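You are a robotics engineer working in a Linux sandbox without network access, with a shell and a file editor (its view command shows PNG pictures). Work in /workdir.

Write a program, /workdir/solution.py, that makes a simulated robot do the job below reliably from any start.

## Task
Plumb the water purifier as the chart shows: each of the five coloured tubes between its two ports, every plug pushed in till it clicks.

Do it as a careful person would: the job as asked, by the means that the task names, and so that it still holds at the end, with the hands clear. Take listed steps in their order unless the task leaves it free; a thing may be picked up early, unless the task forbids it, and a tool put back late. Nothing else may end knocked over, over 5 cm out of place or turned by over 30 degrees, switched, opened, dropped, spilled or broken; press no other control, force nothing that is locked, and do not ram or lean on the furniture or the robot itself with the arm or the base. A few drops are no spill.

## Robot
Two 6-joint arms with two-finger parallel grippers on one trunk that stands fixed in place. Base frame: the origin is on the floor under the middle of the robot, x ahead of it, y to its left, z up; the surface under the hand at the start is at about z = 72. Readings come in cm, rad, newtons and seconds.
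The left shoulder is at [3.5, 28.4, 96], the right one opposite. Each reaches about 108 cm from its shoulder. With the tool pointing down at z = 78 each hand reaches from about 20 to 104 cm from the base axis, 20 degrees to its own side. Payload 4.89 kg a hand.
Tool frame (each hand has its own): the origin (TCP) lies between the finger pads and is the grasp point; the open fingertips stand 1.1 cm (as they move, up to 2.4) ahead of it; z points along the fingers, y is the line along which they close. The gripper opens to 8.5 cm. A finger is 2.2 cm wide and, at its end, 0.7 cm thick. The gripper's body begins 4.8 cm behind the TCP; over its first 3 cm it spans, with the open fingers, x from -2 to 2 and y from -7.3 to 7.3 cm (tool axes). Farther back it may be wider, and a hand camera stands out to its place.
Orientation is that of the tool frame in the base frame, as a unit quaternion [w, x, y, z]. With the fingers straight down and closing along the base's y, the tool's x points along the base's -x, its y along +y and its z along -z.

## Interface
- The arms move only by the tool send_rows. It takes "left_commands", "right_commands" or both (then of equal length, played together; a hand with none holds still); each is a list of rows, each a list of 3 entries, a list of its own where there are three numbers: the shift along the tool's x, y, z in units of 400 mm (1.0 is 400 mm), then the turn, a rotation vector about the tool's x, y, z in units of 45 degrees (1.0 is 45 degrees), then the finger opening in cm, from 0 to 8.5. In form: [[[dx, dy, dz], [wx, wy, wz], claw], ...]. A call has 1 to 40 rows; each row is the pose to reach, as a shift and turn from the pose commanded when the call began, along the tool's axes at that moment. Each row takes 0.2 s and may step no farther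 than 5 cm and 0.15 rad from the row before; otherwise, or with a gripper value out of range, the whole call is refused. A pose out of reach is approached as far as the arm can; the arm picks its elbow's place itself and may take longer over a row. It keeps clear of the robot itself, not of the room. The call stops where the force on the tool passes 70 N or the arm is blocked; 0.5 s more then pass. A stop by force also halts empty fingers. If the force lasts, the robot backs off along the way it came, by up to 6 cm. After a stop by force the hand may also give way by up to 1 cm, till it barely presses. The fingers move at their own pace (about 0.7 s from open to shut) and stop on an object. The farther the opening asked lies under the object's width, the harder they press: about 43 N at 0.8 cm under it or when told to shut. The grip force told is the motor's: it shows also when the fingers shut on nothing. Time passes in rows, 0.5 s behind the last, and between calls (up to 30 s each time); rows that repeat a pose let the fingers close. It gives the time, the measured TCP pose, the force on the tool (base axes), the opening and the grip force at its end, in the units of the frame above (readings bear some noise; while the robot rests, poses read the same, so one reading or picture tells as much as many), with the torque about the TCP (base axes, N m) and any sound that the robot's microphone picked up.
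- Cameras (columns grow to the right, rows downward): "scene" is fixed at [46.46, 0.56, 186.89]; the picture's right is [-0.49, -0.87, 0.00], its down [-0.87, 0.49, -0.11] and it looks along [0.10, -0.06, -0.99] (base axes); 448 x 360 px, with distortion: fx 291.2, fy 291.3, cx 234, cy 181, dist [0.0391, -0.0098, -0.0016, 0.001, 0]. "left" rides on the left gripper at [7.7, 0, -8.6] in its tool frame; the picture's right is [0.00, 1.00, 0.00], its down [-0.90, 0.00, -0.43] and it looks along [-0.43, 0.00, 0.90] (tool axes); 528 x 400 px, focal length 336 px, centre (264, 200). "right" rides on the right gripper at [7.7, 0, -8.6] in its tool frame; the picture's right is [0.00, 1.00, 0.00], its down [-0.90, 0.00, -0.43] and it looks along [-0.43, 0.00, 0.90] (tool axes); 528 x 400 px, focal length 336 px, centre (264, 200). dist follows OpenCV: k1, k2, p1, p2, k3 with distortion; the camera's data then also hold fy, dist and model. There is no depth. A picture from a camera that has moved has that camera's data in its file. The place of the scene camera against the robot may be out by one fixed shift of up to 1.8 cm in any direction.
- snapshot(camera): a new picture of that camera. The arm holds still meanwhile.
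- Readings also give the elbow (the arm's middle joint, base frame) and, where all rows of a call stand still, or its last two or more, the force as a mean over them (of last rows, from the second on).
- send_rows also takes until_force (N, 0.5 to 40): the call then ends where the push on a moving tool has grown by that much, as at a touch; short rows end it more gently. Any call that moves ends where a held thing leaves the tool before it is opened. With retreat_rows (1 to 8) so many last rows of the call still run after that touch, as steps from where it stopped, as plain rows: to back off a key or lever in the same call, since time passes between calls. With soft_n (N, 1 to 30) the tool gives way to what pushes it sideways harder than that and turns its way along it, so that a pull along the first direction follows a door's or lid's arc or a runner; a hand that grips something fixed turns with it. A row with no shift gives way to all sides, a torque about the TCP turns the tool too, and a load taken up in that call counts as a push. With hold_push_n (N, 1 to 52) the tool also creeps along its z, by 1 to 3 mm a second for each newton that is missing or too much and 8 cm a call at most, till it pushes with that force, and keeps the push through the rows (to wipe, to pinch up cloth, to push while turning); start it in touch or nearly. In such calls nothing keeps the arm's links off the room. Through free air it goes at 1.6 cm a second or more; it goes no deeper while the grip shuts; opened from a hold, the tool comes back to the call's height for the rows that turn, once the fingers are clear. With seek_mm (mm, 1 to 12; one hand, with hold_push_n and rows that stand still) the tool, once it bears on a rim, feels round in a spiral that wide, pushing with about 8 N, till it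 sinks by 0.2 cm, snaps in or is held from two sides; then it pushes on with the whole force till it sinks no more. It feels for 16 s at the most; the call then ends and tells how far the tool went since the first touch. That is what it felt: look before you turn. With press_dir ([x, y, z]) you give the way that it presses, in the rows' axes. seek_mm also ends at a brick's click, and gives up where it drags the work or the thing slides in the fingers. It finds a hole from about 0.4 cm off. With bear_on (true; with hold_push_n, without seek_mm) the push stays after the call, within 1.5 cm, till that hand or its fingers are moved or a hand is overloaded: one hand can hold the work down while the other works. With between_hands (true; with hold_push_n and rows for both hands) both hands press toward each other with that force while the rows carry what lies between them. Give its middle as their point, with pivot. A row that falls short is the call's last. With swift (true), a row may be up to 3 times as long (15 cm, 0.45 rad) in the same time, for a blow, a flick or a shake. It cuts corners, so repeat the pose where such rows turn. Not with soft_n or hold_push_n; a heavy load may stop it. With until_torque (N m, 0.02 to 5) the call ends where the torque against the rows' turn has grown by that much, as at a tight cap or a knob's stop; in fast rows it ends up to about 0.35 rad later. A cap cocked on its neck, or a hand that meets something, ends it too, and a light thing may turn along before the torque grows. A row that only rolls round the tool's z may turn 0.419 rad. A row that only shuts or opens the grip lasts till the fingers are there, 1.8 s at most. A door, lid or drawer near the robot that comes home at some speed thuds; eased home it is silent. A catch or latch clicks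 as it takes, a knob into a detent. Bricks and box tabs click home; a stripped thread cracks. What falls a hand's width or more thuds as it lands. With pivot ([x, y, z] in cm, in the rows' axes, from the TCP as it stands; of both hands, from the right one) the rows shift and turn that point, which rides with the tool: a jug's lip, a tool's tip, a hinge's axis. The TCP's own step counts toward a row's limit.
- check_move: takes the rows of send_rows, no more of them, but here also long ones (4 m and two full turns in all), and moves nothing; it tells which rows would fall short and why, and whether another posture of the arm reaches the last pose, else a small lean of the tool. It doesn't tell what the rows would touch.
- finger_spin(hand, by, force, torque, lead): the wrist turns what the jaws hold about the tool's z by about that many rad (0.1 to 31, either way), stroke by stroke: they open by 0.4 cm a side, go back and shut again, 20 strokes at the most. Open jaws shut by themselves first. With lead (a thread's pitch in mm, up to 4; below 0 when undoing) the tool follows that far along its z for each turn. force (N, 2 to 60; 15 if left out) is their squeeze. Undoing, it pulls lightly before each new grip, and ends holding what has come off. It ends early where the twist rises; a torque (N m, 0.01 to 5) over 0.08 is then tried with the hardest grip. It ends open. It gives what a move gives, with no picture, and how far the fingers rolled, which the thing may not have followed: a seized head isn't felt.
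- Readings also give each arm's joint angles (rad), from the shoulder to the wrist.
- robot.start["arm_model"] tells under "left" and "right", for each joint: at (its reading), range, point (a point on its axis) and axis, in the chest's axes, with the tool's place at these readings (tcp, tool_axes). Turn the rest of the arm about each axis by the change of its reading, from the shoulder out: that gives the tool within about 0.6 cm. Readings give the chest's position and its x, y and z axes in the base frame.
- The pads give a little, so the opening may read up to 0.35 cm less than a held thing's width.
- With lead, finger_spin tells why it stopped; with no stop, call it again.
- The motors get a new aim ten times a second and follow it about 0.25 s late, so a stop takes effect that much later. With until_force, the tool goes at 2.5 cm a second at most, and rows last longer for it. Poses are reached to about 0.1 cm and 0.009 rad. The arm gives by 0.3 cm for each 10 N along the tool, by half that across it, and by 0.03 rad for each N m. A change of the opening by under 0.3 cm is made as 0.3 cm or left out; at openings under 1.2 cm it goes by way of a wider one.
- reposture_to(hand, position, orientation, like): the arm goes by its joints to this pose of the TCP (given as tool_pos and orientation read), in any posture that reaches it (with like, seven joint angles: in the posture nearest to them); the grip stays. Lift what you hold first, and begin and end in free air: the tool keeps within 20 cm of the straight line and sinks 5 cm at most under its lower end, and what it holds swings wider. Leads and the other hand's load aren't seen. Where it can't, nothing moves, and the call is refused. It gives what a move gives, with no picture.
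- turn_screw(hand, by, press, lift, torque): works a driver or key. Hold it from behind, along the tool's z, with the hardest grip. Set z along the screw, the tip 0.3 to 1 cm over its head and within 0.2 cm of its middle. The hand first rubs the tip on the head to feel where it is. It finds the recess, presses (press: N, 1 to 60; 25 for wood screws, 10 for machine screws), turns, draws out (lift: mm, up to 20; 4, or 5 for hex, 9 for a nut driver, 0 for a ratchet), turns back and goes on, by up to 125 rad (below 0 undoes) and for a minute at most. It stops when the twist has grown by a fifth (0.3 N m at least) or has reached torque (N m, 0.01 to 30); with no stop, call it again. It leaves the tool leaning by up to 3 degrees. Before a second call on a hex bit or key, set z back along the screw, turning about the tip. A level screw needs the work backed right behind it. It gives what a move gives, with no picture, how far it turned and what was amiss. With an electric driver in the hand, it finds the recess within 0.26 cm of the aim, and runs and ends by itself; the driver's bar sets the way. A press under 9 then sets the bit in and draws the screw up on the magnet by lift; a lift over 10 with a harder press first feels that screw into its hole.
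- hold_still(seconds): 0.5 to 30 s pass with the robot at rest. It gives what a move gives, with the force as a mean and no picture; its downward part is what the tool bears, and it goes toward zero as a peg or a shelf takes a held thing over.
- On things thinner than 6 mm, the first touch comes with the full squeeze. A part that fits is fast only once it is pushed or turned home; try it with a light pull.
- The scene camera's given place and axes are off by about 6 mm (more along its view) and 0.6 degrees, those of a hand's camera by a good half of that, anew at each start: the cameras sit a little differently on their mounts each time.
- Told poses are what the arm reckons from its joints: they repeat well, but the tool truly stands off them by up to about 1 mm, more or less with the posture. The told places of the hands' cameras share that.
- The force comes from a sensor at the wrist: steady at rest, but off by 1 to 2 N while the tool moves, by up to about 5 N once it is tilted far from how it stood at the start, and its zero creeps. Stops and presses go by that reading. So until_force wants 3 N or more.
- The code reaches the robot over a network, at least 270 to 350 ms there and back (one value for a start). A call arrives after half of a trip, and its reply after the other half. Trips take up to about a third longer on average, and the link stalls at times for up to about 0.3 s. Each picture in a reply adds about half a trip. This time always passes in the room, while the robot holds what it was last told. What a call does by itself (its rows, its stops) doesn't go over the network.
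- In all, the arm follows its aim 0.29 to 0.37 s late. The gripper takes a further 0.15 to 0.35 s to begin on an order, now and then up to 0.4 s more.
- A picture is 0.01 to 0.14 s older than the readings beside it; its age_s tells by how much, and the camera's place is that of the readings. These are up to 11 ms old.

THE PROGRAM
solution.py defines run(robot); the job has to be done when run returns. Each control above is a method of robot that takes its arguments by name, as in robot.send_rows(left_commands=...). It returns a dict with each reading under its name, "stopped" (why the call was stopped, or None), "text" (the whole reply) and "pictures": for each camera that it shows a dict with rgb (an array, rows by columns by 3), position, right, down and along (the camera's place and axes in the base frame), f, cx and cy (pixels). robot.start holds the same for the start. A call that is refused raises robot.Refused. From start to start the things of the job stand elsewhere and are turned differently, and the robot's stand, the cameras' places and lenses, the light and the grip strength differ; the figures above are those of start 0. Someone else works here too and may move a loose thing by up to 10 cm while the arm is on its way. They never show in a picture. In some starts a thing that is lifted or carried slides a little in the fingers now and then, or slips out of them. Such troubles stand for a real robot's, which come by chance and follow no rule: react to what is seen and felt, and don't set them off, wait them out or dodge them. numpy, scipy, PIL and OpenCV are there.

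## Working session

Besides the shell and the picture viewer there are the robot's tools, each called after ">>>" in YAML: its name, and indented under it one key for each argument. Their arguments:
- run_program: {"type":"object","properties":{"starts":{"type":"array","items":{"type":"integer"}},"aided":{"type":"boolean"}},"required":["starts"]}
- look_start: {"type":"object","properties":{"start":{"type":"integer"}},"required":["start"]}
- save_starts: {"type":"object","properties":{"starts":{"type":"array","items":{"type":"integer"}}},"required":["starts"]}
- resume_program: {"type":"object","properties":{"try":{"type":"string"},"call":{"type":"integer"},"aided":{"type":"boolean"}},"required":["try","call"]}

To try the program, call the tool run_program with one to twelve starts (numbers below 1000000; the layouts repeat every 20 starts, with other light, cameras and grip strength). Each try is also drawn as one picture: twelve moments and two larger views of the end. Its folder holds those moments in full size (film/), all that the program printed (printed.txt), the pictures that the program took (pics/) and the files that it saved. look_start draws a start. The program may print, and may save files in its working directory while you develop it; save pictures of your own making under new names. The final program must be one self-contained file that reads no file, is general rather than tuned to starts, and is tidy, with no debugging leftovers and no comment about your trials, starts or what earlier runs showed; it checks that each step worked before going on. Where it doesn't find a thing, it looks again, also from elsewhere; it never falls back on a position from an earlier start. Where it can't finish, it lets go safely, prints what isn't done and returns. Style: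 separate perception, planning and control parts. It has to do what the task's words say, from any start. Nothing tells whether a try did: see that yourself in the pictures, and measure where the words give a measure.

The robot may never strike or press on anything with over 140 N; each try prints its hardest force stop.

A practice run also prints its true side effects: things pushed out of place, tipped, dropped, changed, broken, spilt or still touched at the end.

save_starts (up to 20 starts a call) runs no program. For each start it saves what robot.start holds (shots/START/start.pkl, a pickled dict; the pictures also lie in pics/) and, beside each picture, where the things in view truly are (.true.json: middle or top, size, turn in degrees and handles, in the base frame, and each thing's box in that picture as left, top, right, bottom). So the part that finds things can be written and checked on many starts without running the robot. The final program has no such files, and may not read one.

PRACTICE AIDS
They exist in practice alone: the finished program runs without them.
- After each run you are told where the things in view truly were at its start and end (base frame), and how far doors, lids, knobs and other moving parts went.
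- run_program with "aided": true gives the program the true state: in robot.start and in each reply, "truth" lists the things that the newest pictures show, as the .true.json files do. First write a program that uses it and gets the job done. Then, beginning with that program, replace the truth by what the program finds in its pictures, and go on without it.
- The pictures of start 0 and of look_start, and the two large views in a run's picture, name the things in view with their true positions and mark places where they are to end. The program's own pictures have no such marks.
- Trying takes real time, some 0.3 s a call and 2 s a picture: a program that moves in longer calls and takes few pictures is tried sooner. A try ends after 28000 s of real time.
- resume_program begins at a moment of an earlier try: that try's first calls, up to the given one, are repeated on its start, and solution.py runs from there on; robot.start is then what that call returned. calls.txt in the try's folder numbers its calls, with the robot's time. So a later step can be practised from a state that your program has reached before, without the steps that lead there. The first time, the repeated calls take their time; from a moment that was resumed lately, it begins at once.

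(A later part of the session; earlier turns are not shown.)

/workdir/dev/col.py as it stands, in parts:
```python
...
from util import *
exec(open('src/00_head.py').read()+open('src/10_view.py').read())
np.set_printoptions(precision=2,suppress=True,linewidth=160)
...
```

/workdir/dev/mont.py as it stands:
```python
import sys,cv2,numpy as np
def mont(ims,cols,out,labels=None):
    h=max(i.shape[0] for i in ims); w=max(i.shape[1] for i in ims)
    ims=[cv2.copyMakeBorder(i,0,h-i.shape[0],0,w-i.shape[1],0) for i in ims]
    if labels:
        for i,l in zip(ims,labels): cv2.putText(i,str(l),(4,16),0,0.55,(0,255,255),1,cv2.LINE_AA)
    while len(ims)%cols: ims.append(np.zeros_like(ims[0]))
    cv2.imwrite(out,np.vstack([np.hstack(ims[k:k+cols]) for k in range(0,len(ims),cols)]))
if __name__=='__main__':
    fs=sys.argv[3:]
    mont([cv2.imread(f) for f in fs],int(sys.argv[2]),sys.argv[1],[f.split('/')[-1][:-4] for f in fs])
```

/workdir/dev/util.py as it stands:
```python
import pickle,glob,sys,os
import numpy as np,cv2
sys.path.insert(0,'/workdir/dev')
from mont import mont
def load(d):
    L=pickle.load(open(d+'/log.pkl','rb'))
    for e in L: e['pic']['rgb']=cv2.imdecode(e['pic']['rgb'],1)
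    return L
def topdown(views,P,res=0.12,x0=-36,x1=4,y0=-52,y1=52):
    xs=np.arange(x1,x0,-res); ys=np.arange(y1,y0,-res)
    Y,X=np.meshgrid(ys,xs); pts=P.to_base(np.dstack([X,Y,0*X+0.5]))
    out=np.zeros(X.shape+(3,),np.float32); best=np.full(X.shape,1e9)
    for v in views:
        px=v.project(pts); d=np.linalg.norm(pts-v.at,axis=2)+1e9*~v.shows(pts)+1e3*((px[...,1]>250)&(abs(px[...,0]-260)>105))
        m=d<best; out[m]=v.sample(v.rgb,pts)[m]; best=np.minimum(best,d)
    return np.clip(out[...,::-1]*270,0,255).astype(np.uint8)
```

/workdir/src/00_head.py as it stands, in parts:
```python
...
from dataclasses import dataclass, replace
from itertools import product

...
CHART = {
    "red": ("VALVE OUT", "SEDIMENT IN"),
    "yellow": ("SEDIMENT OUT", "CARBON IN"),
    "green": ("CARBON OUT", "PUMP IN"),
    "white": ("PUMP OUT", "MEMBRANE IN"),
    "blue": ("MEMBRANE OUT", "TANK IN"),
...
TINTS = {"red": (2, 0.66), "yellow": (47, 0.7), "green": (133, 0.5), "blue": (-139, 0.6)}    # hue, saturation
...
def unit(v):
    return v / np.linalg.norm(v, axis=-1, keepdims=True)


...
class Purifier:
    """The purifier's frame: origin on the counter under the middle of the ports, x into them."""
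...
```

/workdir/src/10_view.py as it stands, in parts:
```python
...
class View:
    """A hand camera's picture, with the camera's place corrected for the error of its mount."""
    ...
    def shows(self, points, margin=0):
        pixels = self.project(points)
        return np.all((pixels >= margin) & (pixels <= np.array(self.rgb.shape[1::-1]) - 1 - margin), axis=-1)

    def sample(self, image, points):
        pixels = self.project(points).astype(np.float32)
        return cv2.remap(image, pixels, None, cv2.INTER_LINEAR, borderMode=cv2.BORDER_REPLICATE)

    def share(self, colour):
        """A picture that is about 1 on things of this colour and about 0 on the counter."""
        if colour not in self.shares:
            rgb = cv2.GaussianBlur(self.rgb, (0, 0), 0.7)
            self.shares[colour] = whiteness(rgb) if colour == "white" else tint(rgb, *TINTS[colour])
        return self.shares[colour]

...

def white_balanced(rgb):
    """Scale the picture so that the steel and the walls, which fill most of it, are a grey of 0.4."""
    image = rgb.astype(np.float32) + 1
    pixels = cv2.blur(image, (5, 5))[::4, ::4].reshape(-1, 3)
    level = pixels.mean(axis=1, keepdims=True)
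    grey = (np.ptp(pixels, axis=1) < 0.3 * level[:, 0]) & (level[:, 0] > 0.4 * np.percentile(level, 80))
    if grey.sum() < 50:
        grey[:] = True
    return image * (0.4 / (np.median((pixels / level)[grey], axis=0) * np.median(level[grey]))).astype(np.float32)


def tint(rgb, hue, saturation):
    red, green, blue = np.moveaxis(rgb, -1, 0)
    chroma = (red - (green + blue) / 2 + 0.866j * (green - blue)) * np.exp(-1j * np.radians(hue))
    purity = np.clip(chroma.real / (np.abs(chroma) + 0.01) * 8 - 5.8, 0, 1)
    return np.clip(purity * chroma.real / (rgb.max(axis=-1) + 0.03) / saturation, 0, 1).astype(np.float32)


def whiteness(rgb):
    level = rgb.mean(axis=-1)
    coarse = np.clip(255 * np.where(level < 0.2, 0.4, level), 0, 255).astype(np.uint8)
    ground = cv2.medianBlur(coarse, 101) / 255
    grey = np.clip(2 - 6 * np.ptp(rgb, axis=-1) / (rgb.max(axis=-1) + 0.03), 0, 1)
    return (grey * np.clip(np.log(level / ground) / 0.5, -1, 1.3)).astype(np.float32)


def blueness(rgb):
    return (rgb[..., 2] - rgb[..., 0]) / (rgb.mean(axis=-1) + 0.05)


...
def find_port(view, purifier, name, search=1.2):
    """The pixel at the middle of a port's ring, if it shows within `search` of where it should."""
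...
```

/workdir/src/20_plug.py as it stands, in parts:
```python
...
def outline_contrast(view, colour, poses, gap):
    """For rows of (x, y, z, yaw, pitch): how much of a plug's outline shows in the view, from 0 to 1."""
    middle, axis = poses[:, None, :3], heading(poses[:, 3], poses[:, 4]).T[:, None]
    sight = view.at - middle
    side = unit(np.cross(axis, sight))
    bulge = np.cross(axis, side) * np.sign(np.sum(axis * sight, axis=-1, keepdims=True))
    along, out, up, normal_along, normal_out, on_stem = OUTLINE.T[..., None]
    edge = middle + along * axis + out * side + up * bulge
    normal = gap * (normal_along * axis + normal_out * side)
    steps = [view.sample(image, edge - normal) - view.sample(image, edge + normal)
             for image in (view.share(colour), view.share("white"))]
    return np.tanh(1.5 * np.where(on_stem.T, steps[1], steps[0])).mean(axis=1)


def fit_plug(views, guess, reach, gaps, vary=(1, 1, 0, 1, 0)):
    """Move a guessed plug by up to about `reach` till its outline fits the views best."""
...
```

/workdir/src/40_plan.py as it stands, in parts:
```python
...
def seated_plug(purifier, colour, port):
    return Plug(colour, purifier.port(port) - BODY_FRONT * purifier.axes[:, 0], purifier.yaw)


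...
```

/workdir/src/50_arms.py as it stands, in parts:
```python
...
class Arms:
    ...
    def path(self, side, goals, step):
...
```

```bash
cd /workdir && cut -c1-330 runs/010_start6/dbg.txt | head -120
```

```text
[18 19s] Purifier(origin=array([79.48, -4.81, 72.  ]), yaw=np.float64(-0.0017870322828230714))
[24 27s] TUBES green hid0 (2,41,-25° 0.84) (-2,32,-24° 0.83) | yellow hid0 (-14,-6,-15° 0.83) (-14,-14,-4° 0.80) | red hid4 (-3,3,30° 0.83) (-10,12,34° 0.83) | white hid0 (-12,-30,-12° 0.97) (-10,-20,-12° 0.96) | blue hid16 (-5,-5,-5° 0.83) (-4,7,1° 0.81)
[24 27s] SHIFT yellow left cost 1.4 [-32.09  -7.68] 79° -> [-42.  28.] 90°
[29 43s]   take short 0.05 width 0.53 grip 29 [ 0.1 -0.2  0.8]
[42 69s] TUBES green hid0 (-2,32,-24° 0.85) (2,41,-24° 0.84) | yellow hid0 (-24,34,1° 0.81) (-24,26,13° 0.79) | red hid0 (-3,3,30° 0.83) (-10,12,35° 0.82) | white hid0 (-12,-30,-11° 0.97) (-10,-20,-12° 0.96) | blue hid17 (-5,-5,-3° 0.84) (-4,7,2° 0.82)
[42 69s] SHIFT red left cost 2.9 [-21.65  -2.85] -46° -> [-42.  46.] -90°
[47 84s]   take short 0.02 width 0.56 grip 29 [ 0.1 -0.5  0.5]
[60 110s] TUBES green hid0 (2,41,-24° 0.84) (-2,32,-24° 0.83) | yellow hid0 (-24,31,-7° 0.81) (-24,26,13° 0.78) | red hid0 (-24,51,-2° 0.84) (-24,39,-5° 0.84) | white hid0 (-12,-30,-12° 0.97) (-10,-20,-12° 0.96) | blue hid19 (-23,43,-36° 0.84) (-31,34,-42° 0.83)
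[60 110s] SHIFT green left cost 1.1 [-17.41  44.3 ] 64° -> [-42.  -2.] 90°
[65 124s]   take short 0.03 width 0.56 grip 29 [ 0.1 -0.1  0.6]
[78 151s] TUBES green hid0 (-25,-11,-10° 0.85) (-24,6,7° 0.84) | yellow hid0 (-24,31,-7° 0.81) (-24,26,13° 0.79) | red hid0 (-24,51,-2° 0.84) (-24,39,-5° 0.84) | white hid0 (-12,-30,-11° 0.97) (-10,-20,-12° 0.96) | blue hid19 (-23,43,-36° 0.84) (-31,34,-42° 0.83)
[78 151s] FIT green CARBON OUT left tilt 0.17 cost 1.6
[81 159s]   hover true-est [ 0.12 -0.06  0.05] yaw -0 tilt 90 score 0.83
[84 165s]   take short 0.02 width 1.48 grip 30 [ 0.5  0.  -0.3]
[86 168s]   held fit-exp [ 0.01 -0.02  0.  ] 0.73
[86 168s]   held exp true-est [ 0.07  0.03 -0.04] yaw 0 tilt 90 score 0.00
[86 168s]   offset (0, 0)
[88 177s] STOP stopped in row 2 (left hand): it sank and bears again, or is held from two sides; the commanded pose is now the measured one
[88 177s]   seek 1 [0.51 0.03 0.1 ] [-0.5 -0.5  0.5] stopped in row 2 (left hand): it sank and bears again, or is held from two sides; the commanded pose is now the measured one time_s: 176.6|left_tool_pos: [78.15, 12.42, 78.43]|left_orientation: [0.003, 0.001, 1.0, 0.006]|left_wrist_force: [-0.5, -0.5, 0.5]|left_mean force: [-1
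[89 177s]   seated true-est [-0.06  0.01  0.05] yaw 0 tilt 90 score 0.00
[97 188s] TUBES green hid0 (-22,-5,-84° 0.86) | yellow hid0 (-24,31,-7° 0.81) (-24,26,13° 0.77) | red hid0 (-24,51,-3° 0.84) (-24,39,-5° 0.84) | white hid0 (-12,-30,-12° 0.98) (-10,-20,-12° 0.96) | blue hid19 (-23,43,-37° 0.84) (-31,34,-42° 0.84)
[97 188s] FIT green PUMP IN right tilt 0.17 cost 0.9
[100 197s]   hover true-est [0.05 0.13 0.05] yaw 0 tilt 90 score 0.76
[103 203s]   take short 0.01 width 1.48 grip 28 [-0.2 -0.3  1. ]
[105 212s]   held fit-exp [-0.24 -0.05  0.  ] 0.61
[105 212s]   held exp true-est [ 0.04 -0.01 -0.06] yaw -1 tilt 90 score 0.00
[105 212s]   offset (0.45, 0)
[107 223s] STOP stopped in row 2 (right hand): it sank and bears again, or is held from two sides; the commanded pose is now the measured one
[107 223s]   seek 1 [ 0.57 -0.37  0.16] [-1.3  0.2 -0.8] stopped in row 2 (right hand): it sank and bears again, or is held from two sides; the commanded pose is now the measured one time_s: 223.1|left_tool_pos: [45.03, 53.97, 104.04]|left_orientation: [-0.002, 0.0, 1.0, 0.002]|left_wrist_force: [0.1, -0.3, 0.8]|left_mean force:
[108 223s]   seated true-est [-0.02  0.01  0.05] yaw 0 tilt 90 score 0.00
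[116 234s] TUBES yellow hid0 (-24,31,-7° 0.81) (-24,26,13° 0.79) | red hid0 (-24,51,-2° 0.84) (-24,39,-5° 0.84) | white hid0 (-12,-30,-12° 0.98) (-10,-20,-12° 0.96) | blue hid19 (-31,34,-42° 0.84) (-23,43,-36° 0.84)
[116 234s] FIT yellow SEDIMENT OUT left tilt 0.17 cost 1.8
[119 242s]   hover true-est [0.06 0.03 0.05] yaw 0 tilt 90 score 0.80
[122 248s]   take short -0.02 width 1.48 grip 29 [ 0.2 -0.2  0.4]
[124 252s]   held fit-exp [-0.07 -0.08  0.  ] 0.72
[124 252s]   held exp true-est [ 0.12 -0.09 -0.06] yaw 0 tilt 90 score 0.00
[124 252s]   offset (0, 0.45)
[126 260s] STOP stopped in row 2 (left hand): it sank and bears again, or is held from two sides; the commanded pose is now the measured one
[126 260s]   seek 1 [ 0.56  0.01 -0.36] [-1.  -0.1  0.6] stopped in row 2 (left hand): it sank and bears again, or is held from two sides; the commanded pose is now the measured one time_s: 260.2|left_tool_pos: [78.18, -0.8, 78.42]|left_orientation: [0.002, 0.001, 1.0, 0.008]|left_wrist_force: [-1.0, -0.1, 0.6]|left_mean force: 
[127 260s]   seated true-est [-0.04  0.01  0.05] yaw 0 tilt 90 score 0.00
[135 271s] TUBES yellow hid0 (-20,25,80° 0.79) | red hid0 (-24,39,-5° 0.84) (-24,51,-2° 0.83) | white hid0 (-12,-30,-11° 0.98) (-10,-20,-12° 0.96) | blue hid19 (-23,43,-36° 0.83) (-31,34,-42° 0.82)
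[135 271s] FIT yellow CARBON IN left tilt 0.17 cost -0.1
[138 280s]   hover true-est [-0.04 -0.02  0.05] yaw -0 tilt 90 score 0.81
[141 286s]   take short 0.01 width 1.48 grip 28 [0.1 0.  0.8]
[143 294s]   held fit-exp [-0.12 -0.06  0.  ] 0.72
[143 294s]   held exp true-est [ 0.02 -0.08 -0.03] yaw 1 tilt 90 score 0.00
[143 294s]   offset (0, -0.45)
[145 304s] STOP stopped in row 2 (left hand): it sank and bears again, or is held from two sides; the commanded pose is now the measured one
[145 304s]   seek 1 [ 0.17 -0.    0.55] [-2.9  0.3  2.8] stopped in row 2 (left hand): it sank and bears again, or is held from two sides; the commanded pose is now the measured one time_s: 304.5|left_tool_pos: [77.82, 17.59, 78.43]|left_orientation: [0.054, 0.002, 0.998, 0.011]|left_wrist_force: [-2.9, 0.3, 2.8]|left_mean force
[146 304s]   seated true-est [-0.07  0.01  0.05] yaw 0 tilt 91 score 0.00
[154 316s] TUBES red hid0 (-24,51,-2° 0.84) (-24,39,-5° 0.84) | white hid0 (-12,-30,-12° 0.97) (-10,-20,-11° 0.96) | blue hid19 (-23,43,-36° 0.83) (-31,34,-42° 0.81)
[154 316s] FIT red SEDIMENT IN left tilt 0.17 cost 1.3
[157 323s]   hover true-est [0.12 0.02 0.05] yaw -0 tilt 89 score 0.83
[160 329s]   take short -0.03 width 1.48 grip 29 [ 0.4  0.4 -0.1]
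[162 333s]   held fit-exp [-0.03 -0.03  0.  ] 0.72
[162 333s]   held exp true-est [ 0.09 -0.09 -0.02] yaw 0 tilt 90 score 0.00
[162 333s]   offset (0.7, 0)
[164 346s] STOP stopped in row 2 (left hand): it sank and bears again, or is held from two sides; the commanded pose is now the measured one
[164 346s]   seek 1 [ 0.51 -0.63  0.08] [-0.7 -0.3  0.5] stopped in row 2 (left hand): it sank and bears again, or is held from two sides; the commanded pose is now the measured one time_s: 345.5|left_tool_pos: [78.14, 4.46, 78.41]|left_orientation: [0.002, 0.004, 1.0, -0.006]|left_wrist_force: [-0.7, -0.3, 0.5]|left_mean force:
[165 346s]   seated true-est [-0.05  0.01  0.05] yaw 0 tilt 90 score 0.00
[173 356s] TUBES red hid0 (-16,28,61° 0.84) | white hid0 (-12,-30,-12° 0.97) (-10,-20,-12° 0.96) | blue hid0 (-24,37,-55° 0.83) (-31,33,-46° 0.82)
[173 356s] FIT red VALVE OUT left tilt 0.17 cost -0.5
[176 364s]   hover true-est [0.05 0.02 0.05] yaw -0 tilt 90 score 0.84
[179 370s]   take short 0.01 width 1.48 grip 29 [0.  0.2 0.3]
[181 377s]   held fit-exp [-0.11 -0.09  0.  ] 0.72
[181 377s]   held exp true-est [ 0.03 -0.07  0.  ] yaw 1 tilt 90 score 0.00
[181 377s]   offset (0, 0.7)
[183 390s] STOP stopped in row 2 (left hand): it sank and bears again, or is held from two sides; the commanded pose is now the measured one
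[183 390s]   seek 1 [ 0.51 -0.13 -0.53] [-0.8 -0.5  0. ] stopped in row 2 (left hand): it sank and bears again, or is held from two sides; the commanded pose is now the measured one time_s: 389.9|left_tool_pos: [78.18, 28.06, 78.5]|left_orientation: [0.001, 0.001, 1.0, -0.002]|left_wrist_force: [-0.8, -0.5, 0.0]|left_mean force:
[184 390s]   seated true-est [-0.09 -0.19  0.05] yaw 0 tilt 90 score 0.00
[192 401s] TUBES white hid0 (-12,-30,-11° 0.98) (-10,-20,-11° 0.95) | blue hid0 (-24,37,-55° 0.84) (-31,33,-46° 0.82)
[192 401s] FIT white PUMP OUT right tilt 0.17 cost 0.3
[195 408s]   hover true-est [ 0.09  0.03 -0.05] yaw 1 tilt 90 score 0.95
[198 414s]   take short -0.00 width 1.48 grip 29 [-0.5 -0.8  0.3]
[200 416s]   held fit-exp [0.5 0.  0. ] 0.29
[200 416s]   held exp true-est [ 0.04  0.   -0.06] yaw 0 tilt 90 score 0.00
[200 416s]   offset (0, -0.7)
[202 437s] STOP stopped in row 2 (right hand): it sank and bears again, or is held from two sides; the commanded pose is now the measured one
[202 437s]   seek 1 [0.58 0.05 0.8 ] [-3.6 -1.   3.4] stopped in row 2 (right hand): it sank and bears again, or is held from two sides; the commanded pose is now the measured one time_s: 436.7|left_tool_pos: [45.02, 53.93, 103.99]|left_orientation: [-0.002, 0.0, 1.0, 0.001]|left_wrist_force: [0.5, 0.2, 0.4]|left_mean force: [0.
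[203 437s]   seated true-est [-0.02  0.01  0.05] yaw 0 tilt 90 score 0.00
[211 448s] TUBES white hid0 (-12,-29,-53° 0.98) | blue hid0 (-24,37,-55° 0.84) (-31,33,-45° 0.82)
[211 448s] FIT white MEMBRANE IN right tilt 0.17 cost -1.6
[214 456s]   hover true-est [0.07 0.   0.05] yaw -0 tilt 90 score 0.95
[217 462s]   take short -0.04 width 1.48 grip 29 [-0.6 -0.9  0.4]
[219 467s]   held fit-exp [ 0.38 -0.05  0.  ] 0.39
[219 467s]   held exp true-est [-0.02 -0.07  0.03] yaw 0 tilt 90 score 0.00
[219 467s]   offset (0, 0)
[221 477s] STOP stopped in row 2 (right hand): it sank and bears again, or is held from two sides; the commanded pose is now the measured one
[221 477s]   seek 1 [0.59 0.05 0.09] [-1.4 -0.9  0.6] stopped in row 2 (right hand): it sank and bears again, or is held from two sides; the commanded pose is now the measured one time_s: 476.8|left_tool_pos: [45.04, 53.99, 103.95]|left_orientation: [-0.004, 0.0, 1.0, 0.002]|left_wrist_force: [-0.3, -0.3, 0.3]|left_mean force: [
[222 477s]   seated true-est [0.02 0.01 0.05] yaw 0 tilt 90 score 0.00
[230 489s] TUBES blue hid0 (-24,37,-55° 0.84) (-31,33,-46° 0.82)
[230 489s] FIT blue TANK IN right tilt 0.17 cost 4.6
[233 500s]   hover true-est [0.12 0.04 0.05] yaw -0 tilt 90 score 0.83
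[236 506s]   take short -0.03 width 1.48 grip 29 [-0.1 -0.1  0.8]
[238 512s]   held fit-exp [-0.16 -0.03  0.  ] 0.78
[238 512s]   held exp true-est [ 0.1  -0.02  0.03] yaw 0 tilt 90 score 0.00
[238 512s]   offset (-1.0, 0)
[240 533s]   seek 0 [-1.5  -0.11  0.56] [-7.7  1.8 -1.3] None time_s: 532.8|left_tool_pos: [45.05, 53.93, 103.97]|left_orientation: [-0.002, 0.001, 1.0, -0.001]|left_wrist_force: [-0.3, 0.3, 0.2]|left_mean force: [-0.22, 0.21, 0.16]|left_moment: [-0.04, -0.05, 0.0]|left_grip_width: 8.51|left_grip_force: 0.1|left_joint angles: [-
[241 533s]   seated true-est [-1.39 -1.1   0.55] yaw 0 tilt 90 score 0.00
[245 544s]   SETBACK
[251 551s] TUBES blue hid0 (-15,-3,32° 0.85) (-11,-20,1° 0.83)
[251 551s] SHIFT blue right cost -1.6 [-28.71 -18.58] 132° -> [-42. -46.] 90°
[256 566s]   take short -0.06 width 0.53 grip 29 [ 0.1 -0.4  0.8]
[269 592s] TUBES blue hid0 (-29,-58,-35° 0.84) (-23,-48,-32° 0.84)
[269 592s] FIT blue TANK IN right tilt 0.17 cost -0.8
[272 599s]   hover true-est [0.12 0.05 0.05] yaw 1 tilt 90 score 0.85
[275 605s]   take short -0.03 width 1.48 grip 28 [-0.1 -0.4  0.4]
[277 610s]   held fit-exp [ 0.05 -0.05  0.  ] 0.77
[277 610s]   held exp true-est [ 0.18 -0.01  0.07] yaw 0 tilt 90 score 0.00
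[277 610s]   offset (0, 0)
[279 618s] STOP stopped in row 2 (right hand): it sank and bears again, or is held from two sides; the commanded pose is now the measured one
[279 618s]   seek 1 [0.5  0.03 0.07] [-1.1 -0.5  2.6] stopped in row 2 (right hand): it sank and bears again, or is held from two sides; the commanded pose is now the measured one time_s: 618.4|left_tool_pos: [45.04, 54.02, 103.94]|left_orientation: [-0.002, 0.001, 1.0, -0.002]|left_wrist_force: [-0.1, -0.3, -0.2]|left_mean forc
[280 618s]   seated true-est [0.   0.01 0.05] yaw 0 tilt 90 score 0.00
[288 629s] TUBES blue hid0 (-20,-41,-81° 0.87)
[288 629s] FIT blue MEMBRANE OUT right tilt 0.17 cost -2.3
[291 638s]   hover true-est [0.09 0.01 0.05] yaw 0 tilt 90 score 0.79
[294 643s]   take short 0.03 width 1.48 grip 29 [-0.5 -1.   0.8]
[296 652s]   held fit-exp [-0.26 -0.04  0.  ] 0.76
[296 652s]   held exp true-est [-0.   -0.01 -0.1 ] yaw -1 tilt 90 score 0.00
[296 652s]   offset (0, 0)
```

View /workdir/runs/010_start0/film.png

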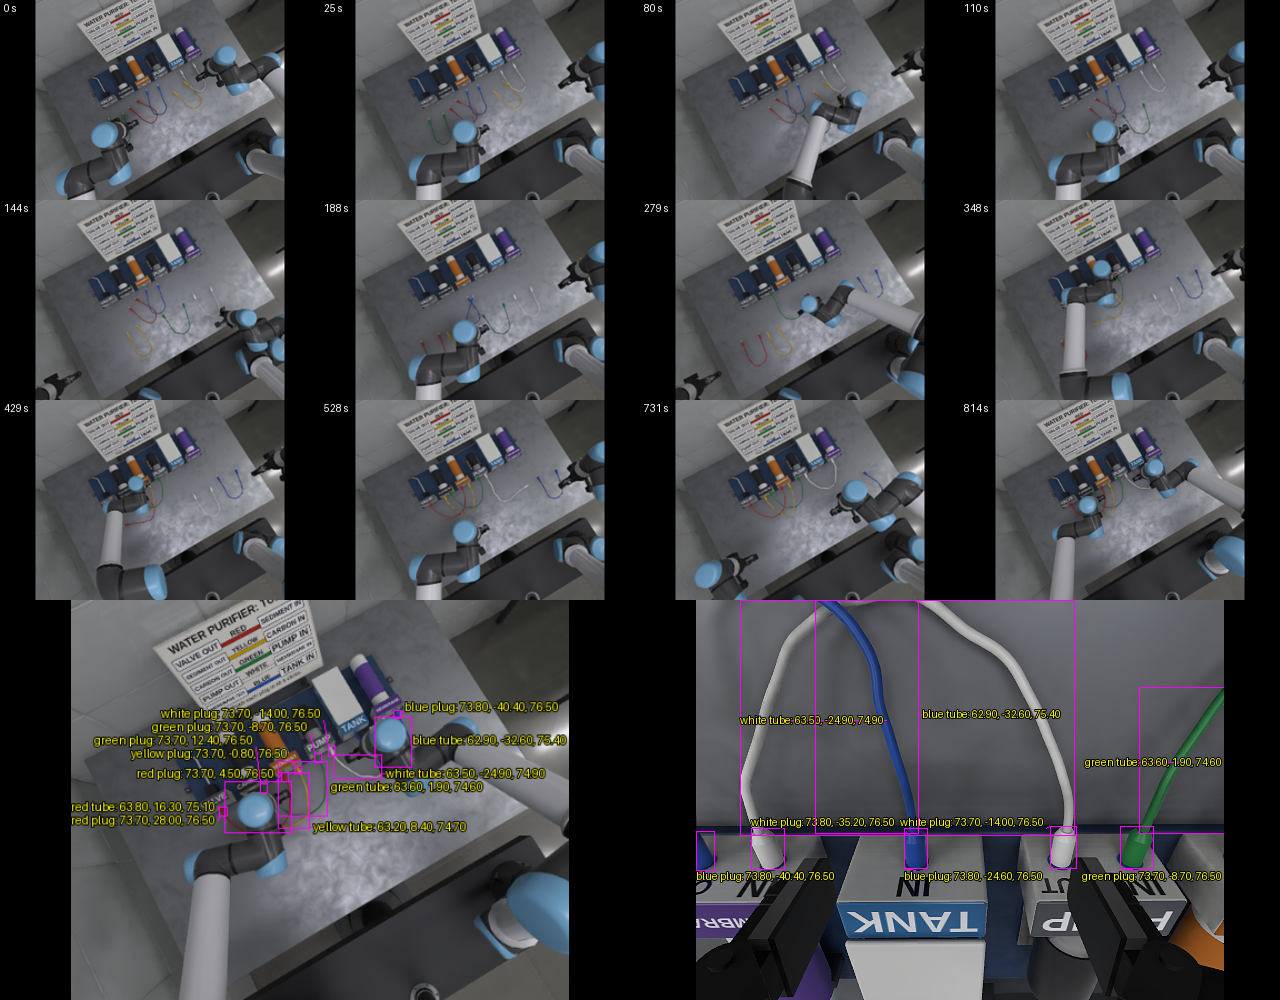

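```bash
cd /workdir && for s in 0 1 19; do echo == $s; grep -v "sank and bears\|hover\|held exp\|seated true\|offset" runs/010_start$s/dbg.txt | python3 -c "
import sys,re
for l in sys.stdin:
    l=l.rstrip()
    if 'seek' in l: l=re.sub(r'(stopped in|None).*','',l)
    if 'TUBES' in l: l=re.sub(r' 0\.\d\d\)',')',l).replace(' hid0','')
    if 'take short' in l and (' 1.4' in l or ' 0.5' in l) and re.search(r'short -?0\.0',l): continue
    if 'held fit' in l: continue
    if 'TUBES' in l and l.count('|')<4 and l.split('|')[0].count('(')==2: continue
    if 'TUBES' in l and l.split('|')[0].count('(')==1: l=l.split('|')[0]
    print(l[:230])
"; done
```

```text
== 0
[18 19s] Purifier(origin=array([74.54, -4.69, 71.98]), yaw=np.float64(-0.004490421618721104))
[24 27s] TUBES green (-11,29,-11°) (-9,40,-11°) | yellow (-15,-9,16°) (-12,-19,16°) | red hid1 (-7,16,36°) (-9,23,22°) | white (-4,-31,-1°) (-4,-21,-2°) | blue hid1 (-6,-1,-10°) (-5,8,-17°)
[24 27s] SHIFT green left cost 2.8 [-28.89  37.55] 86° -> [-42.  -2.] 90°
[42 70s] TUBES green (-25,-11,-12°) (-25,6,4°) | yellow (-15,-10,17°) (-12,-19,15°) | red hid1 (-5,16,31°) (-9,23,19°) | white (-4,-31,-2°) (-4,-21,-2°) | blue hid2 (-5,-1,-12°) (-4,8,-20°)
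[42 70s] SHIFT yellow left cost 2.6 [-31.08 -19.14] 103° -> [-42.  28.] 90°
[60 114s] TUBES green (-25,-11,-13°) (-25,6,4°) | yellow (-24,33,-3°) (-24,25,8°) | red hid1 (-6,16,31°) (-9,23,19°) | white (-4,-31,-2°) (-4,-21,-1°) | blue hid1 (-5,-1,-13°) (-4,8,-20°)
[60 114s] SHIFT white right cost -3.0 [-22.59 -26.98] -88° -> [-42. -26.] -90°
[77 152s] TUBES green (-25,-11,-13°) (-25,6,4°) | yellow (-24,33,-3°) (-24,25,8°) | red hid1 (-5,16,32°) (-9,23,19°) | white hid7 (-23,-20,-5°) (-24,-33,-10°) | blue hid1 (-5,-2,-12°) (-4,8,-20°)
[77 152s] SHIFT red left cost 6.0 [-23.96  11.65] -54° -> [-39.  46.] -90°
[95 192s] TUBES green (-25,-11,-13°) (-25,6,4°) | yellow (-24,33,-4°) (-24,25,8°) | red (-22,38,-8°) (-21,51,-6°) | white hid5 (-23,-20,-5°) (-24,-33,-11°) | blue (-10,6,-45°) (-9,9,5°)
[95 192s] SHIFT blue right cost 3.2 [-26.6   13.63] -101° -> [-39. -46.] -90°
[113 235s] TUBES green (-25,-11,-13°) (-25,6,4°) | yellow (-24,33,-3°) (-24,25,8°) | red (-21,51,-4°) (-22,38,-8°) | white hid4 (-23,-20,-4°) (-24,-33,-11°) | blue (-20,-41,-1°) (-22,-55,-13°)
[113 235s] FIT green CARBON OUT left tilt 0.17 cost 1.6
[132 271s] TUBES green (-22,-5,-85°) 
[132 271s] FIT green PUMP IN right tilt 0.17 cost 0.9
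[151 318s] FIT yellow SEDIMENT OUT left tilt 0.17 cost 1.8
[170 355s] TUBES yellow (-20,25,80°) 
[170 355s] FIT yellow CARBON IN left tilt 0.17 cost -0.1
[189 398s] FIT red SEDIMENT IN left tilt 0.17 cost 1.2
[208 440s] TUBES red (-18,31,72°) 
[208 440s] FIT red VALVE OUT left tilt 0.17 cost -0.8
[227 485s] FIT white PUMP OUT right tilt 0.17 cost 0.3
[246 528s] TUBES white (-21,-31,-89°) 
[246 528s] FIT white MEMBRANE IN right tilt 0.17 cost -1.7
[249 537s]   SETBACK
[255 545s] TUBES white (-21,-31,-89°) 
[255 545s] FIT white MEMBRANE IN right tilt 0.17 cost -1.7
[258 553s]   SETBACK
[264 562s] TUBES white (-21,-31,-88°) 
[264 562s] SHIFT white right cost -1.5 [-21.54 -26.71] -82° -> [-28.26 -26.48] -40°
[269 576s]   take short -0.01 width 0.45 grip 43 [0.2 0.  0.7]
[276 592s] heard thud
[281 596s] TUBES white (-19,-26,-56°) 
[281 596s] FIT white MEMBRANE IN right tilt 0.17 cost -1.3
[300 639s] FIT blue TANK IN right tilt 0.17 cost -0.7
[310 677s]   seek 0 [-1.4  -0.03  0.58] [-9.3  2.1 -0.2] 
[315 688s]   SETBACK
[321 694s] SHIFT blue right cost 0.2 [-28.88 -21.48] -133° -> [-39. -46.] -90°
[338 734s] FIT blue TANK IN right tilt 0.17 cost -0.7
[357 772s] TUBES blue (-17,-39,-64°)
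[357 772s] FIT blue MEMBRANE OUT right tilt 0.17 cost -2.3
== 1
[18 20s] Purifier(origin=array([89.49,  5.09, 71.98]), yaw=np.float64(0.0007073343512212308))
[24 29s] TUBES green (-6,32,5°) (-7,42,4°) | yellow (-15,-12,-58°) (-3,-1,-30°) | red (-8,20,0°) (-8,10,1°) | white (-6,-25,-13°) (-9,-35,-13°) | blue hid1 (-8,-2,1°) (-7,5,-14°)
[24 29s] SHIFT white right cost -1.7 [-25.74 -24.95] -107° -> [-42. -26.] -90°
[41 70s] TUBES green (-6,32,4°) (-7,42,4°) | yellow (-15,-12,-58°) (-2,-1,-29°) | red (-8,20,1°) (-8,10,1°) | white hid9 (-25,-35,-11°) (-24,-18,9°) | blue hid1 (-7,5,-14°) (-8,-2,2°)
[41 70s] SHIFT red left cost 0.8 [-26.86  15.05] 91° -> [-42.  46.] 90°
[58 113s] TUBES green (-6,32,5°) (-7,42,4°) | yellow (-15,-12,-58°) (-3,-1,-29°) | red (-24,41,6°) (-24,51,-1°) | white hid8 (-25,-35,-11°) (-24,-18,9°) | blue hid1 (-7,5,-14°) (-8,-2,2°)
[58 113s] SHIFT blue right cost 8.2 [-25.86   4.3 ] 70° -> [-42. -46.] 90°
[76 157s] TUBES green (-6,32,5°) (-7,42,4°) | yellow (-14,-12,-57°) (-3,-1,-34°) | red (-24,41,5°) (-24,51,-2°) | white hid8 (-25,-35,-11°) (-24,-18,8°) | blue (-25,-38,9°) (-24,-51,1°)
[76 157s] SHIFT yellow left cost 1.1 [-21.22   5.97] -137° -> [-42.  28.] -90°
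[93 199s] TUBES green hid2 (-7,32,5°) (-8,42,5°) | yellow (-25,22,-1°) (-24,35,4°) | red (-24,41,5°) (-24,51,-1°) | white hid7 (-25,-35,-11°) (-24,-18,9°) | blue (-25,-38,9°) (-24,-51,1°)
[93 199s] SHIFT green left cost 11.8 [-25.61  38.  ] -127° -> [-42.  -2.] -90°
[100 226s] heard thud
[111 244s] TUBES green (-24,3,41°) (-32,13,45°) | yellow (-24,30,-18°) (-24,22,-6°) | red (-24,51,0°) (-24,42,8°) | white hid7 (-25,-35,-11°) (-24,-18,9°) | blue (-25,-38,9°) (-24,-51,1°)
[111 244s] FIT green CARBON OUT left tilt 0.17 cost 0.9
[130 283s] TUBES green (-31,22,111°) 
[130 283s] FIT green PUMP IN left tilt 0.17 cost 2.2
[149 336s] FIT yellow SEDIMENT OUT left tilt 0.17 cost 0.8
[168 377s] TUBES yellow (-20,26,80°) 
[168 377s] FIT yellow CARBON IN left tilt 0.17 cost -1.0
[187 423s] FIT red SEDIMENT IN left tilt 0.17 cost 0.3
[206 467s] TUBES red (-19,31,77°) 
[206 467s] FIT red VALVE OUT left tilt 0.17 cost -1.8
[225 516s] FIT white PUMP OUT right tilt 0.17 cost 1.3
[244 562s] TUBES white hid1 (-22,-31,-85°) 
[244 562s] FIT white MEMBRANE IN right tilt 0.17 cost -0.8
[263 608s] FIT blue TANK IN right tilt 0.17 cost 0.2
[273 647s]   seek 0 [-1.49 -0.07  0.61] [-8.7  2.6  0.6] 
[278 659s]   SETBACK
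[284 665s] SHIFT blue right cost -0.9 [-28.63 -21.51] -131° -> [-42. -46.] -90°
[301 707s] FIT blue TANK IN right tilt 0.17 cost 0.2
[320 747s] TUBES blue (-19,-41,-79°)
[320 747s] FIT blue MEMBRANE OUT right tilt 0.17 cost -1.4
== 19
[18 21s] Purifier(origin=array([89.57, -4.89, 71.99]), yaw=np.float64(-0.00033623761459690817))
[24 29s] TUBES green (-4,30,-3°) (-3,40,-3°) | yellow (-11,-12,2°) (-10,-22,3°) | red (-11,17,35°) (-14,21,11°) | white (-3,-35,33°) (2,-44,33°) | blue hid3 (-5,14,-22°) (-10,3,-25°)
[24 29s] SHIFT white right cost -0.5 [-16.52 -48.98] 119° -> [-42. -26.] 90°
[41 71s] TUBES green (-4,30,-2°) (-3,40,-3°) | yellow hid1 (-10,-22,3°) (-11,-12,3°) | red (-11,17,35°) (-14,21,11°) | white hid12 (-25,-18,7°) (-24,-34,-8°) | blue hid3 (-5,14,-22°) (-10,3,-25°)
[41 71s] SHIFT green left cost 0.7 [-22.43  35.81] -90° -> [-42.  -2.] -90°
[59 115s] TUBES green (-24,4,1°) (-25,-11,-9°) | yellow hid1 (-11,-12,3°) (-10,-22,3°) | red (-14,21,10°) (-11,17,36°) | white hid13 (-24,-18,8°) (-24,-34,-7°) | blue hid4 (-10,3,-24°) (-5,14,-22°)
[59 115s] SHIFT red left cost -0.1 [-29.23  10.99] -58° -> [-42.  46.] -90°
[77 157s] TUBES green (-24,4,-1°) (-25,-11,-9°) | yellow hid1 (-11,-12,3°) (-10,-22,2°) | red (-24,49,-8°) (-24,40,-1°) | white hid11 (-24,-18,8°) (-24,-34,-7°) | blue (-10,3,-24°) (-5,14,-20°)
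[77 157s] SHIFT blue right cost 1.5 [-24.76  15.15] -118° -> [-42. -46.] -90°
[95 202s] TUBES green (-24,4,0°) (-25,-11,-10°) | yellow hid1 (-10,-22,2°) (-11,-12,3°) | red (-24,40,-1°) (-24,49,-7°) | white hid11 (-24,-18,8°) (-24,-34,-8°) | blue (-25,-38,5°) (-24,-51,-0°)
[95 202s] SHIFT yellow left cost 10.2 [-28.48 -15.99] -102° -> [-42.  28.] -90°
[102 227s] heard thud
[113 244s] TUBES green (-24,4,0°) (-25,-11,-10°) | yellow (-25,35,9°) (-23,24,9°) | red (-24,40,-2°) (-24,49,-7°) | white hid6 (-20,-25,-26°) (-24,-34,-20°) | blue (-25,-38,5°) (-24,-51,-1°)
[113 244s] FIT green CARBON OUT left tilt 0.17 cost 1.8
[132 283s] TUBES green (-22,-5,-84°) 
[132 283s] FIT green PUMP IN right tilt 0.17 cost 0.9
[151 330s] FIT yellow SEDIMENT OUT left tilt 0.26 cost 2.8
[170 369s] TUBES yellow (-17,22,67°) 
[170 369s] FIT yellow CARBON IN left tilt 0.17 cost 0.1
[189 415s] FIT red SEDIMENT IN left tilt 0.17 cost 1.3
[208 456s] TUBES red (-18,31,75°) 
[208 456s] FIT red VALVE OUT left tilt 0.17 cost -0.8
[227 506s] FIT white PUMP OUT right tilt 0.17 cost 0.3
[246 552s] TUBES white (-22,-31,-86°) 
[246 552s] FIT white MEMBRANE IN right tilt 0.17 cost -1.8
[249 560s]   SETBACK
[255 569s] TUBES white (-22,-31,-86°) 
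[255 569s] FIT white MEMBRANE IN right tilt 0.17 cost -1.8
[274 614s] FIT blue TANK IN right tilt 0.17 cost -0.8
[284 654s]   seek 0 [-1.47 -0.04  0.57] [-7.8  2.3 -0.3] 
[289 666s]   SETBACK
[295 672s] SHIFT blue right cost -2.0 [-28.66 -21.69] -129° -> [-42. -46.] -90°
[312 712s] FIT blue TANK IN right tilt 0.17 cost -0.8
[331 752s] TUBES blue (-19,-42,-79°)
[331 752s] FIT blue MEMBRANE OUT right tilt 0.17 cost -2.3
```

```bash
cd /workdir && grep -h "held exp" runs/010_*/dbg.txt | python3 -c "
import sys,re,numpy as np
R=np.array([[float(x) for x in re.search(r'true-est \[(.*?)\]',l).group(1).split()]+[float(x) for x in re.search(r'yaw (\S+) tilt (\S+)',l).groups()] for l in sys.stdin])
np.set_printoptions(precision=2,suppress=True); print(len(R),R.min(0),R.max(0),R.mean(0))"
grep -h "grip" runs/010_*/dbg.txt | grep -o "grip [0-9]*" | sort | uniq -c | tr '\n' ' '; grep -n "hover" runs/010_start{0,19}/dbg.txt | grep -v "score 0.[789]"; sed -n '/^\[26[4-9]\|^\[27[0-9]/p' runs/010_start0/dbg.txt | cut -c1-200; sed -n 265,278p runs/010_start0/calls.txt | cut -c1-250
cat > /tmp/a.py <<'E'
import sys; sys.path.insert(0,'dev')
from util import *
exec(''.join(open(f).read() for f in sorted(glob.glob('src/[0-4]*.py'))))
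ims=[]
for d,ns in (('runs/010_start0',(249,270,282)),('runs/010_start19',(249,))):
    L=load(d)
    for n in ns:
        e=min(L,key=lambda e:abs(e['n']-n)); v=View(e['side'],e['pic'],e['mounts'][e['side']])
        ims+=[e['pic']['rgb'][...,::-1].copy(), cv2.cvtColor(np.clip(v.share('white')*110+100,0,255).astype(np.uint8),cv2.COLOR_GRAY2BGR)]
mont(ims,4,'v/m.png')
E
python3 /tmp/a.py
```

```text
44 [-0.08 -0.12 -0.1  -1.   90.  ] [ 0.22  0.05  0.18  1.   95.  ] [ 0.05 -0.02  0.   -0.09 90.36]
      5 grip 28      24 grip 29       3 grip 30       3 grip 38      14 grip 39       2 grip 42      16 grip 43 runs/010_start0/dbg.txt:89:[249 537s]   hover true-est [0.09 0.14 0.07] yaw 1 tilt 90 score 0.52
runs/010_start0/dbg.txt:93:[258 553s]   hover true-est [0.07 0.11 0.07] yaw 1 tilt 90 score 0.47
runs/010_start19/dbg.txt:90:[249 560s]   hover true-est [-0.05  0.03  0.06] yaw 0 tilt 90 score 0.52
runs/010_start19/dbg.txt:94:[258 577s]   hover true-est [-0.06  0.02  0.06] yaw 1 tilt 90 score 0.58
[264 562s] TUBES white hid0 (-21,-31,-88° 0.95) | blue hid0 (-20,-41,-1° 0.87) (-22,-55,-14° 0.85)
[264 562s] SHIFT white right cost -1.5 [-21.54 -26.71] -82° -> [-28.26 -26.48] -40°
[269 576s]   take short -0.01 width 0.45 grip 43 [0.2 0.  0.7]
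[276 592s] heard thud
265 568.8 s send_rows
266 570.3 s send_rows
267 572.0 s send_rows
268 574.0 s send_rows
269 575.7 s send_rows
270 576.0 s snapshot
271 581.8 s send_rows
272 583.5 s send_rows
273 585.2 s send_rows
274 587.0 s send_rows
275 589.3 s send_rows
276 591.9 s send_rows
277 592.3 s snapshot
278 592.8 s snapshot
```

View /workdir/v/m.png

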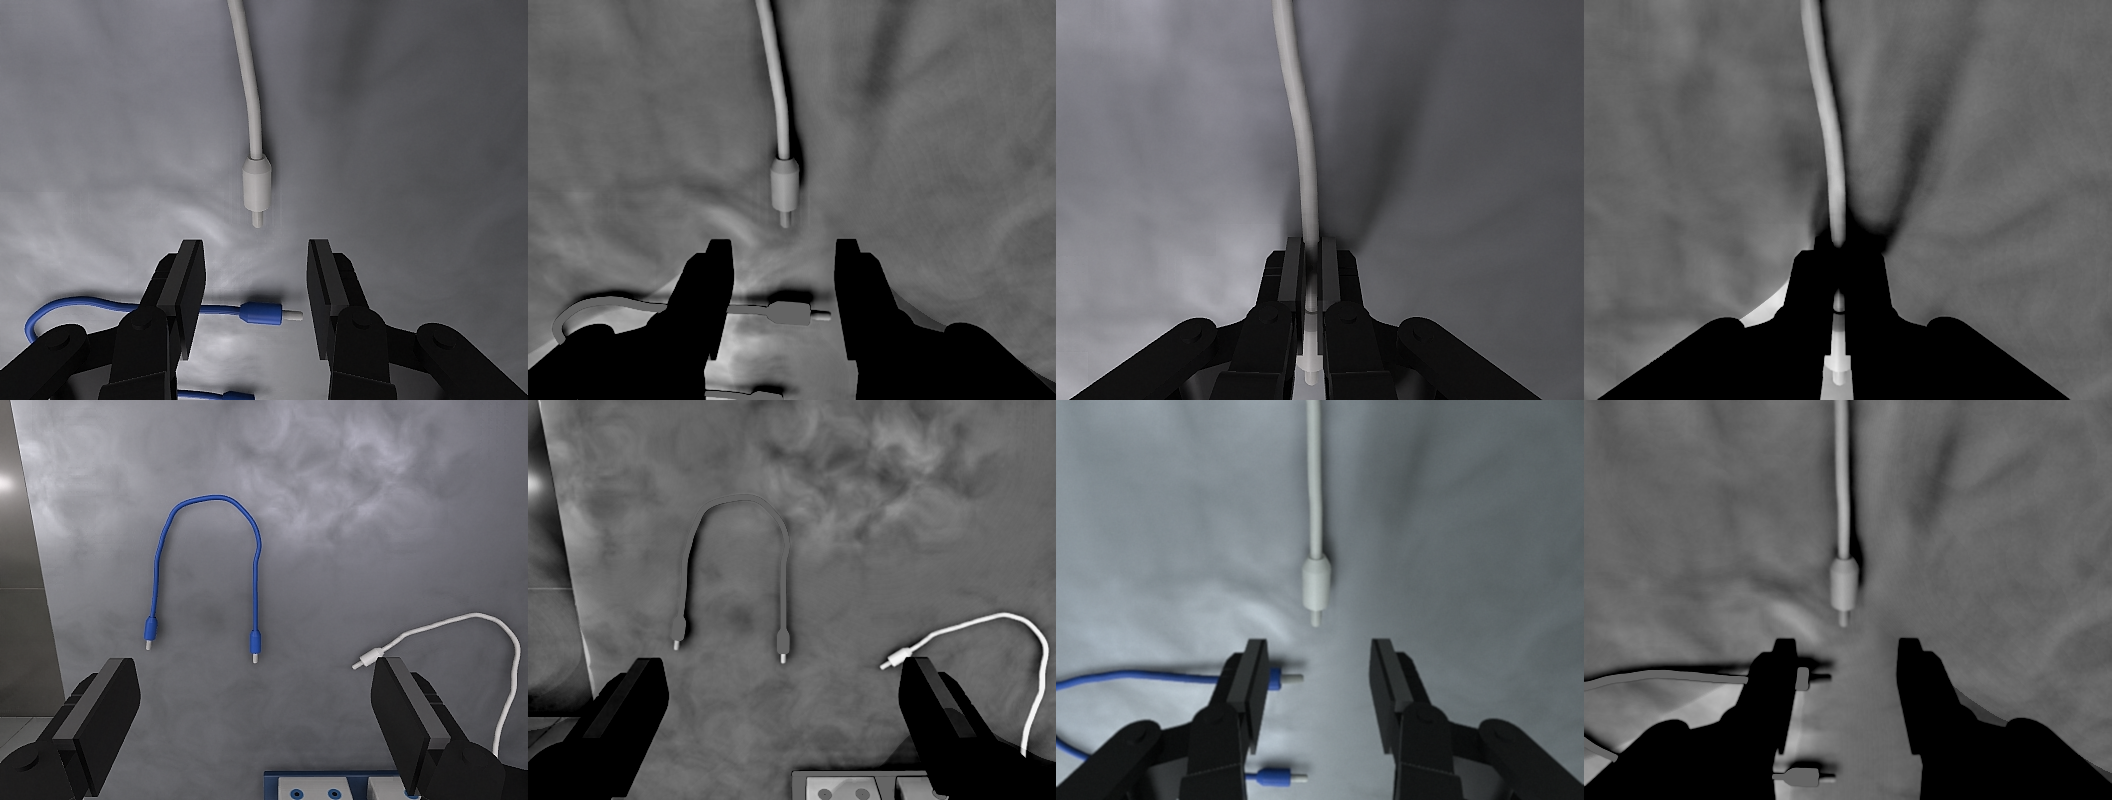

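```bash
cd /workdir && python3 - <<'E'
s=open('src/10_view.py').read()
a=s.index('    def share(self'); b=s.index('def white_balanced')
s=s[:a]+'''    @cached_property
    def ground(self):
        """The brightness of the counter behind each pixel."""
        level = self.rgb.mean(axis=-1)
        return cv2.medianBlur(np.uint8(np.clip(255 * np.where(level < 0.2, 0.4, level), 0, 255)), 101) / np.float32(255)

    @cached_property
    def past_fingers(self):
        dark = (self.rgb.max(axis=-1) < 0.2) & (np.arange(len(self.rgb)) > self.centre[1])[:, None]
        fingers = cv2.morphologyEx(dark.astype(np.uint8), cv2.MORPH_OPEN, np.ones((9, 9)))
        return 1 - cv2.dilate(fingers, np.ones((31, 31)))

    def share(self, colour):
        """A picture that is about 1 on things of this colour and about 0 on the counter."""
        if colour not in self.shares:
            rgb = cv2.GaussianBlur(self.rgb, (0, 0), 0.7)
            self.shares[colour] = whiteness(rgb, self.ground) if colour == "white" else tint(rgb, *TINTS[colour])
        return self.shares[colour]

    def worth(self, points, colour):
        """How well each place is seen: best from above, not behind the fingers, white hardly in glare."""
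        worth = self.shows(points, margin=3) * self.sample(self.past_fingers, points) * unit(self.at - points)[..., 2]
        if colour == "white":
            worth *= np.clip(1 - 4 * (self.sample(self.ground, points) - 0.42), 0.15, 1)
        return worth


'''+s[b:]
a=s.index('def whiteness'); b=s.index('def blueness')
s=s[:a]+'''def whiteness(rgb, ground):
    grey = np.clip(2 - 6 * np.ptp(rgb, axis=-1) / (rgb.max(axis=-1) + 0.03), 0, 1)
    return (grey * np.clip(np.log(rgb.mean(axis=-1) / ground) / 0.45, -1, 1.3)).astype(np.float32)


'''+s[b:]
open('src/10_view.py','w').write(s)
s=open('src/20_plug.py').read()
s=s.replace('''    steps = [view.sample(image, edge - normal) - view.sample(image, edge + normal)
             for image in (view.share(colour), view.share("white"))]
    return np.tanh(1.5 * np.where(on_stem.T, steps[1], steps[0])).mean(axis=1)
''','''    body, stem = [(view.sample(view.share(shade), edge - normal) - view.sample(view.share(shade), edge + normal))
                  * (2.5 if shade == "white" else 1.5) for shade in (colour, "white")]
    return np.tanh(np.where(on_stem.T, stem, body)).mean(axis=1)
''')
open('src/20_plug.py','w').write(s)
E
sed -i 's/^from itertools import product/from functools import cached_property\nfrom itertools import product/' src/00_head.py
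cat > dev/t_seat.py <<'E'
import sys,time; sys.path.insert(0,'dev')
from util import *
exec(''.join(open(f).read() for f in sorted(glob.glob('src/[0-4]*.py'))))
np.set_printoptions(precision=2,suppress=True,linewidth=200)
for d in sys.argv[1:]:
    L=load(d); P=Purifier(*L[-1]['purifier'])
    S=[e for e in L if 'survey' in e['tag']]
    for name,E in (('insp',L[-4:]),('surv',S[-4:]),('empty',L[2:12])):
        V=[View(e['side'],e['pic'],L[-1]['mounts'][e['side']]) for e in E]
        out=[]
        for c in CHART:
            for port in CHART[c]:
                g=seated_plug(P,c,port)
                v=max(V,key=lambda v:v.worth(g.at[None,None],'red').item())
                p=fit_plug([v],g,.9,(.25,.15),vary=(1,.2,0,0,0))
                out.append('%s %+.2f %.2f%s'%(c[0],(p.at-g.at)[0],p.score,'O' if find_port(v,P,port,.4) is not None else ' '))
        print(d[-7:],name[:4],'|'.join(out))
mont([e['pic']['rgb'][...,::-1].copy() for e in L[-4:]+S[-4:]],4,'v/m.png')
E
python3 dev/t_seat.py runs/010_start{0,1,6,19}
```

```text
_start0 insp r -0.06 0.77 |r +0.46 -0.00 |y -0.03 0.81 |y -0.02 0.71 |g +0.00 0.76 |g -0.20 0.77 |w +0.26 0.20 |w -0.16 0.86 |b +0.25 0.68 |b +0.04 0.67 
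_start0 surv r -0.39 0.60 |r -0.21 0.61 |y -0.26 0.57 |y -0.26 0.58 |g -0.17 0.67 |g -0.23 0.65 |w -0.09 0.84 |w +0.19 0.84 |b +0.39 0.21 |b +0.06 0.57 
_start0 empt r +0.18 0.08O|r +1.00 0.08O|y -0.08 0.08O|y +0.48 0.14O|g -0.05 0.08O|g +0.13 0.05O|w +0.10 -0.03O|w +0.09 0.06O|b +0.33 0.22 |b +0.37 0.19O
_start1 insp r +0.08 0.77 |r -0.01 0.76 |y -0.04 0.81 |y -0.30 0.73 |g +0.02 0.72 |g +0.00 0.80 |w -0.42 0.17 |w -0.28 0.86 |b +0.15 0.69 |b +0.26 0.69 
_start1 surv r -0.03 0.64 |r -0.08 0.66 |y -0.17 0.60 |y -0.27 0.60 |g -0.05 0.68 |g +0.06 0.70 |w -0.06 0.89 |w -0.23 0.88 |b +0.13 0.24 |b -0.20 0.61 
_start1 empt r +0.36 0.08O|r +0.74 0.09O|y +0.06 0.08O|y +0.42 0.14O|g -0.03 0.08O|g +0.09 0.04O|w -0.76 0.14O|w +0.09 0.06O|b +0.30 0.24 |b -0.06 0.15O
_start6 insp r -0.03 0.75 |r -1.15 0.10 |y -0.08 0.80 |y +0.00 0.73 |g +0.04 0.76 |g -0.03 0.82 |w +0.55 0.22 |w -0.28 0.79 |b +0.19 0.67 |b -0.14 0.66 
_start6 surv r -0.26 0.60 |r -0.27 0.66 |y -0.32 0.57 |y -0.28 0.59 |g -0.25 0.68 |g -0.30 0.70 |w -0.35 0.90 |w +0.03 0.83 |b +0.20 0.16 |b +0.08 0.57 
_start6 empt r +0.26 0.08O|r +0.84 0.08O|y +0.00 0.08O|y +0.51 0.14O|g -0.03 0.08O|g +0.29 0.05O|w -0.24 0.08O|w -0.20 0.05O|b +0.28 0.24 |b +0.27 0.23O
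start19 insp r +0.02 0.79 |r -0.07 0.79 |y -0.50 0.73 |y -0.07 0.76 |g -0.03 0.78 |g -0.01 0.78 |w -0.53 0.18 |w -0.24 0.84 |b +0.18 0.67 |b +0.07 0.71 
start19 surv r -0.29 0.67 |r -0.27 0.68 |y -0.32 0.64 |y -0.32 0.63 |g -0.22 0.70 |g -0.26 0.64 |w -0.05 0.87 |w -0.25 0.86 |b +0.24 0.17 |b -0.14 0.56 
start19 empt r +0.41 0.08O|r +0.86 0.09O|y +0.05 0.08O|y +0.51 0.15O|g -0.04 0.09O|g +0.49 0.04O|w -0.76 0.15O|w -0.19 0.03O|b +0.24 0.20 |b +0.86 0.25O
```

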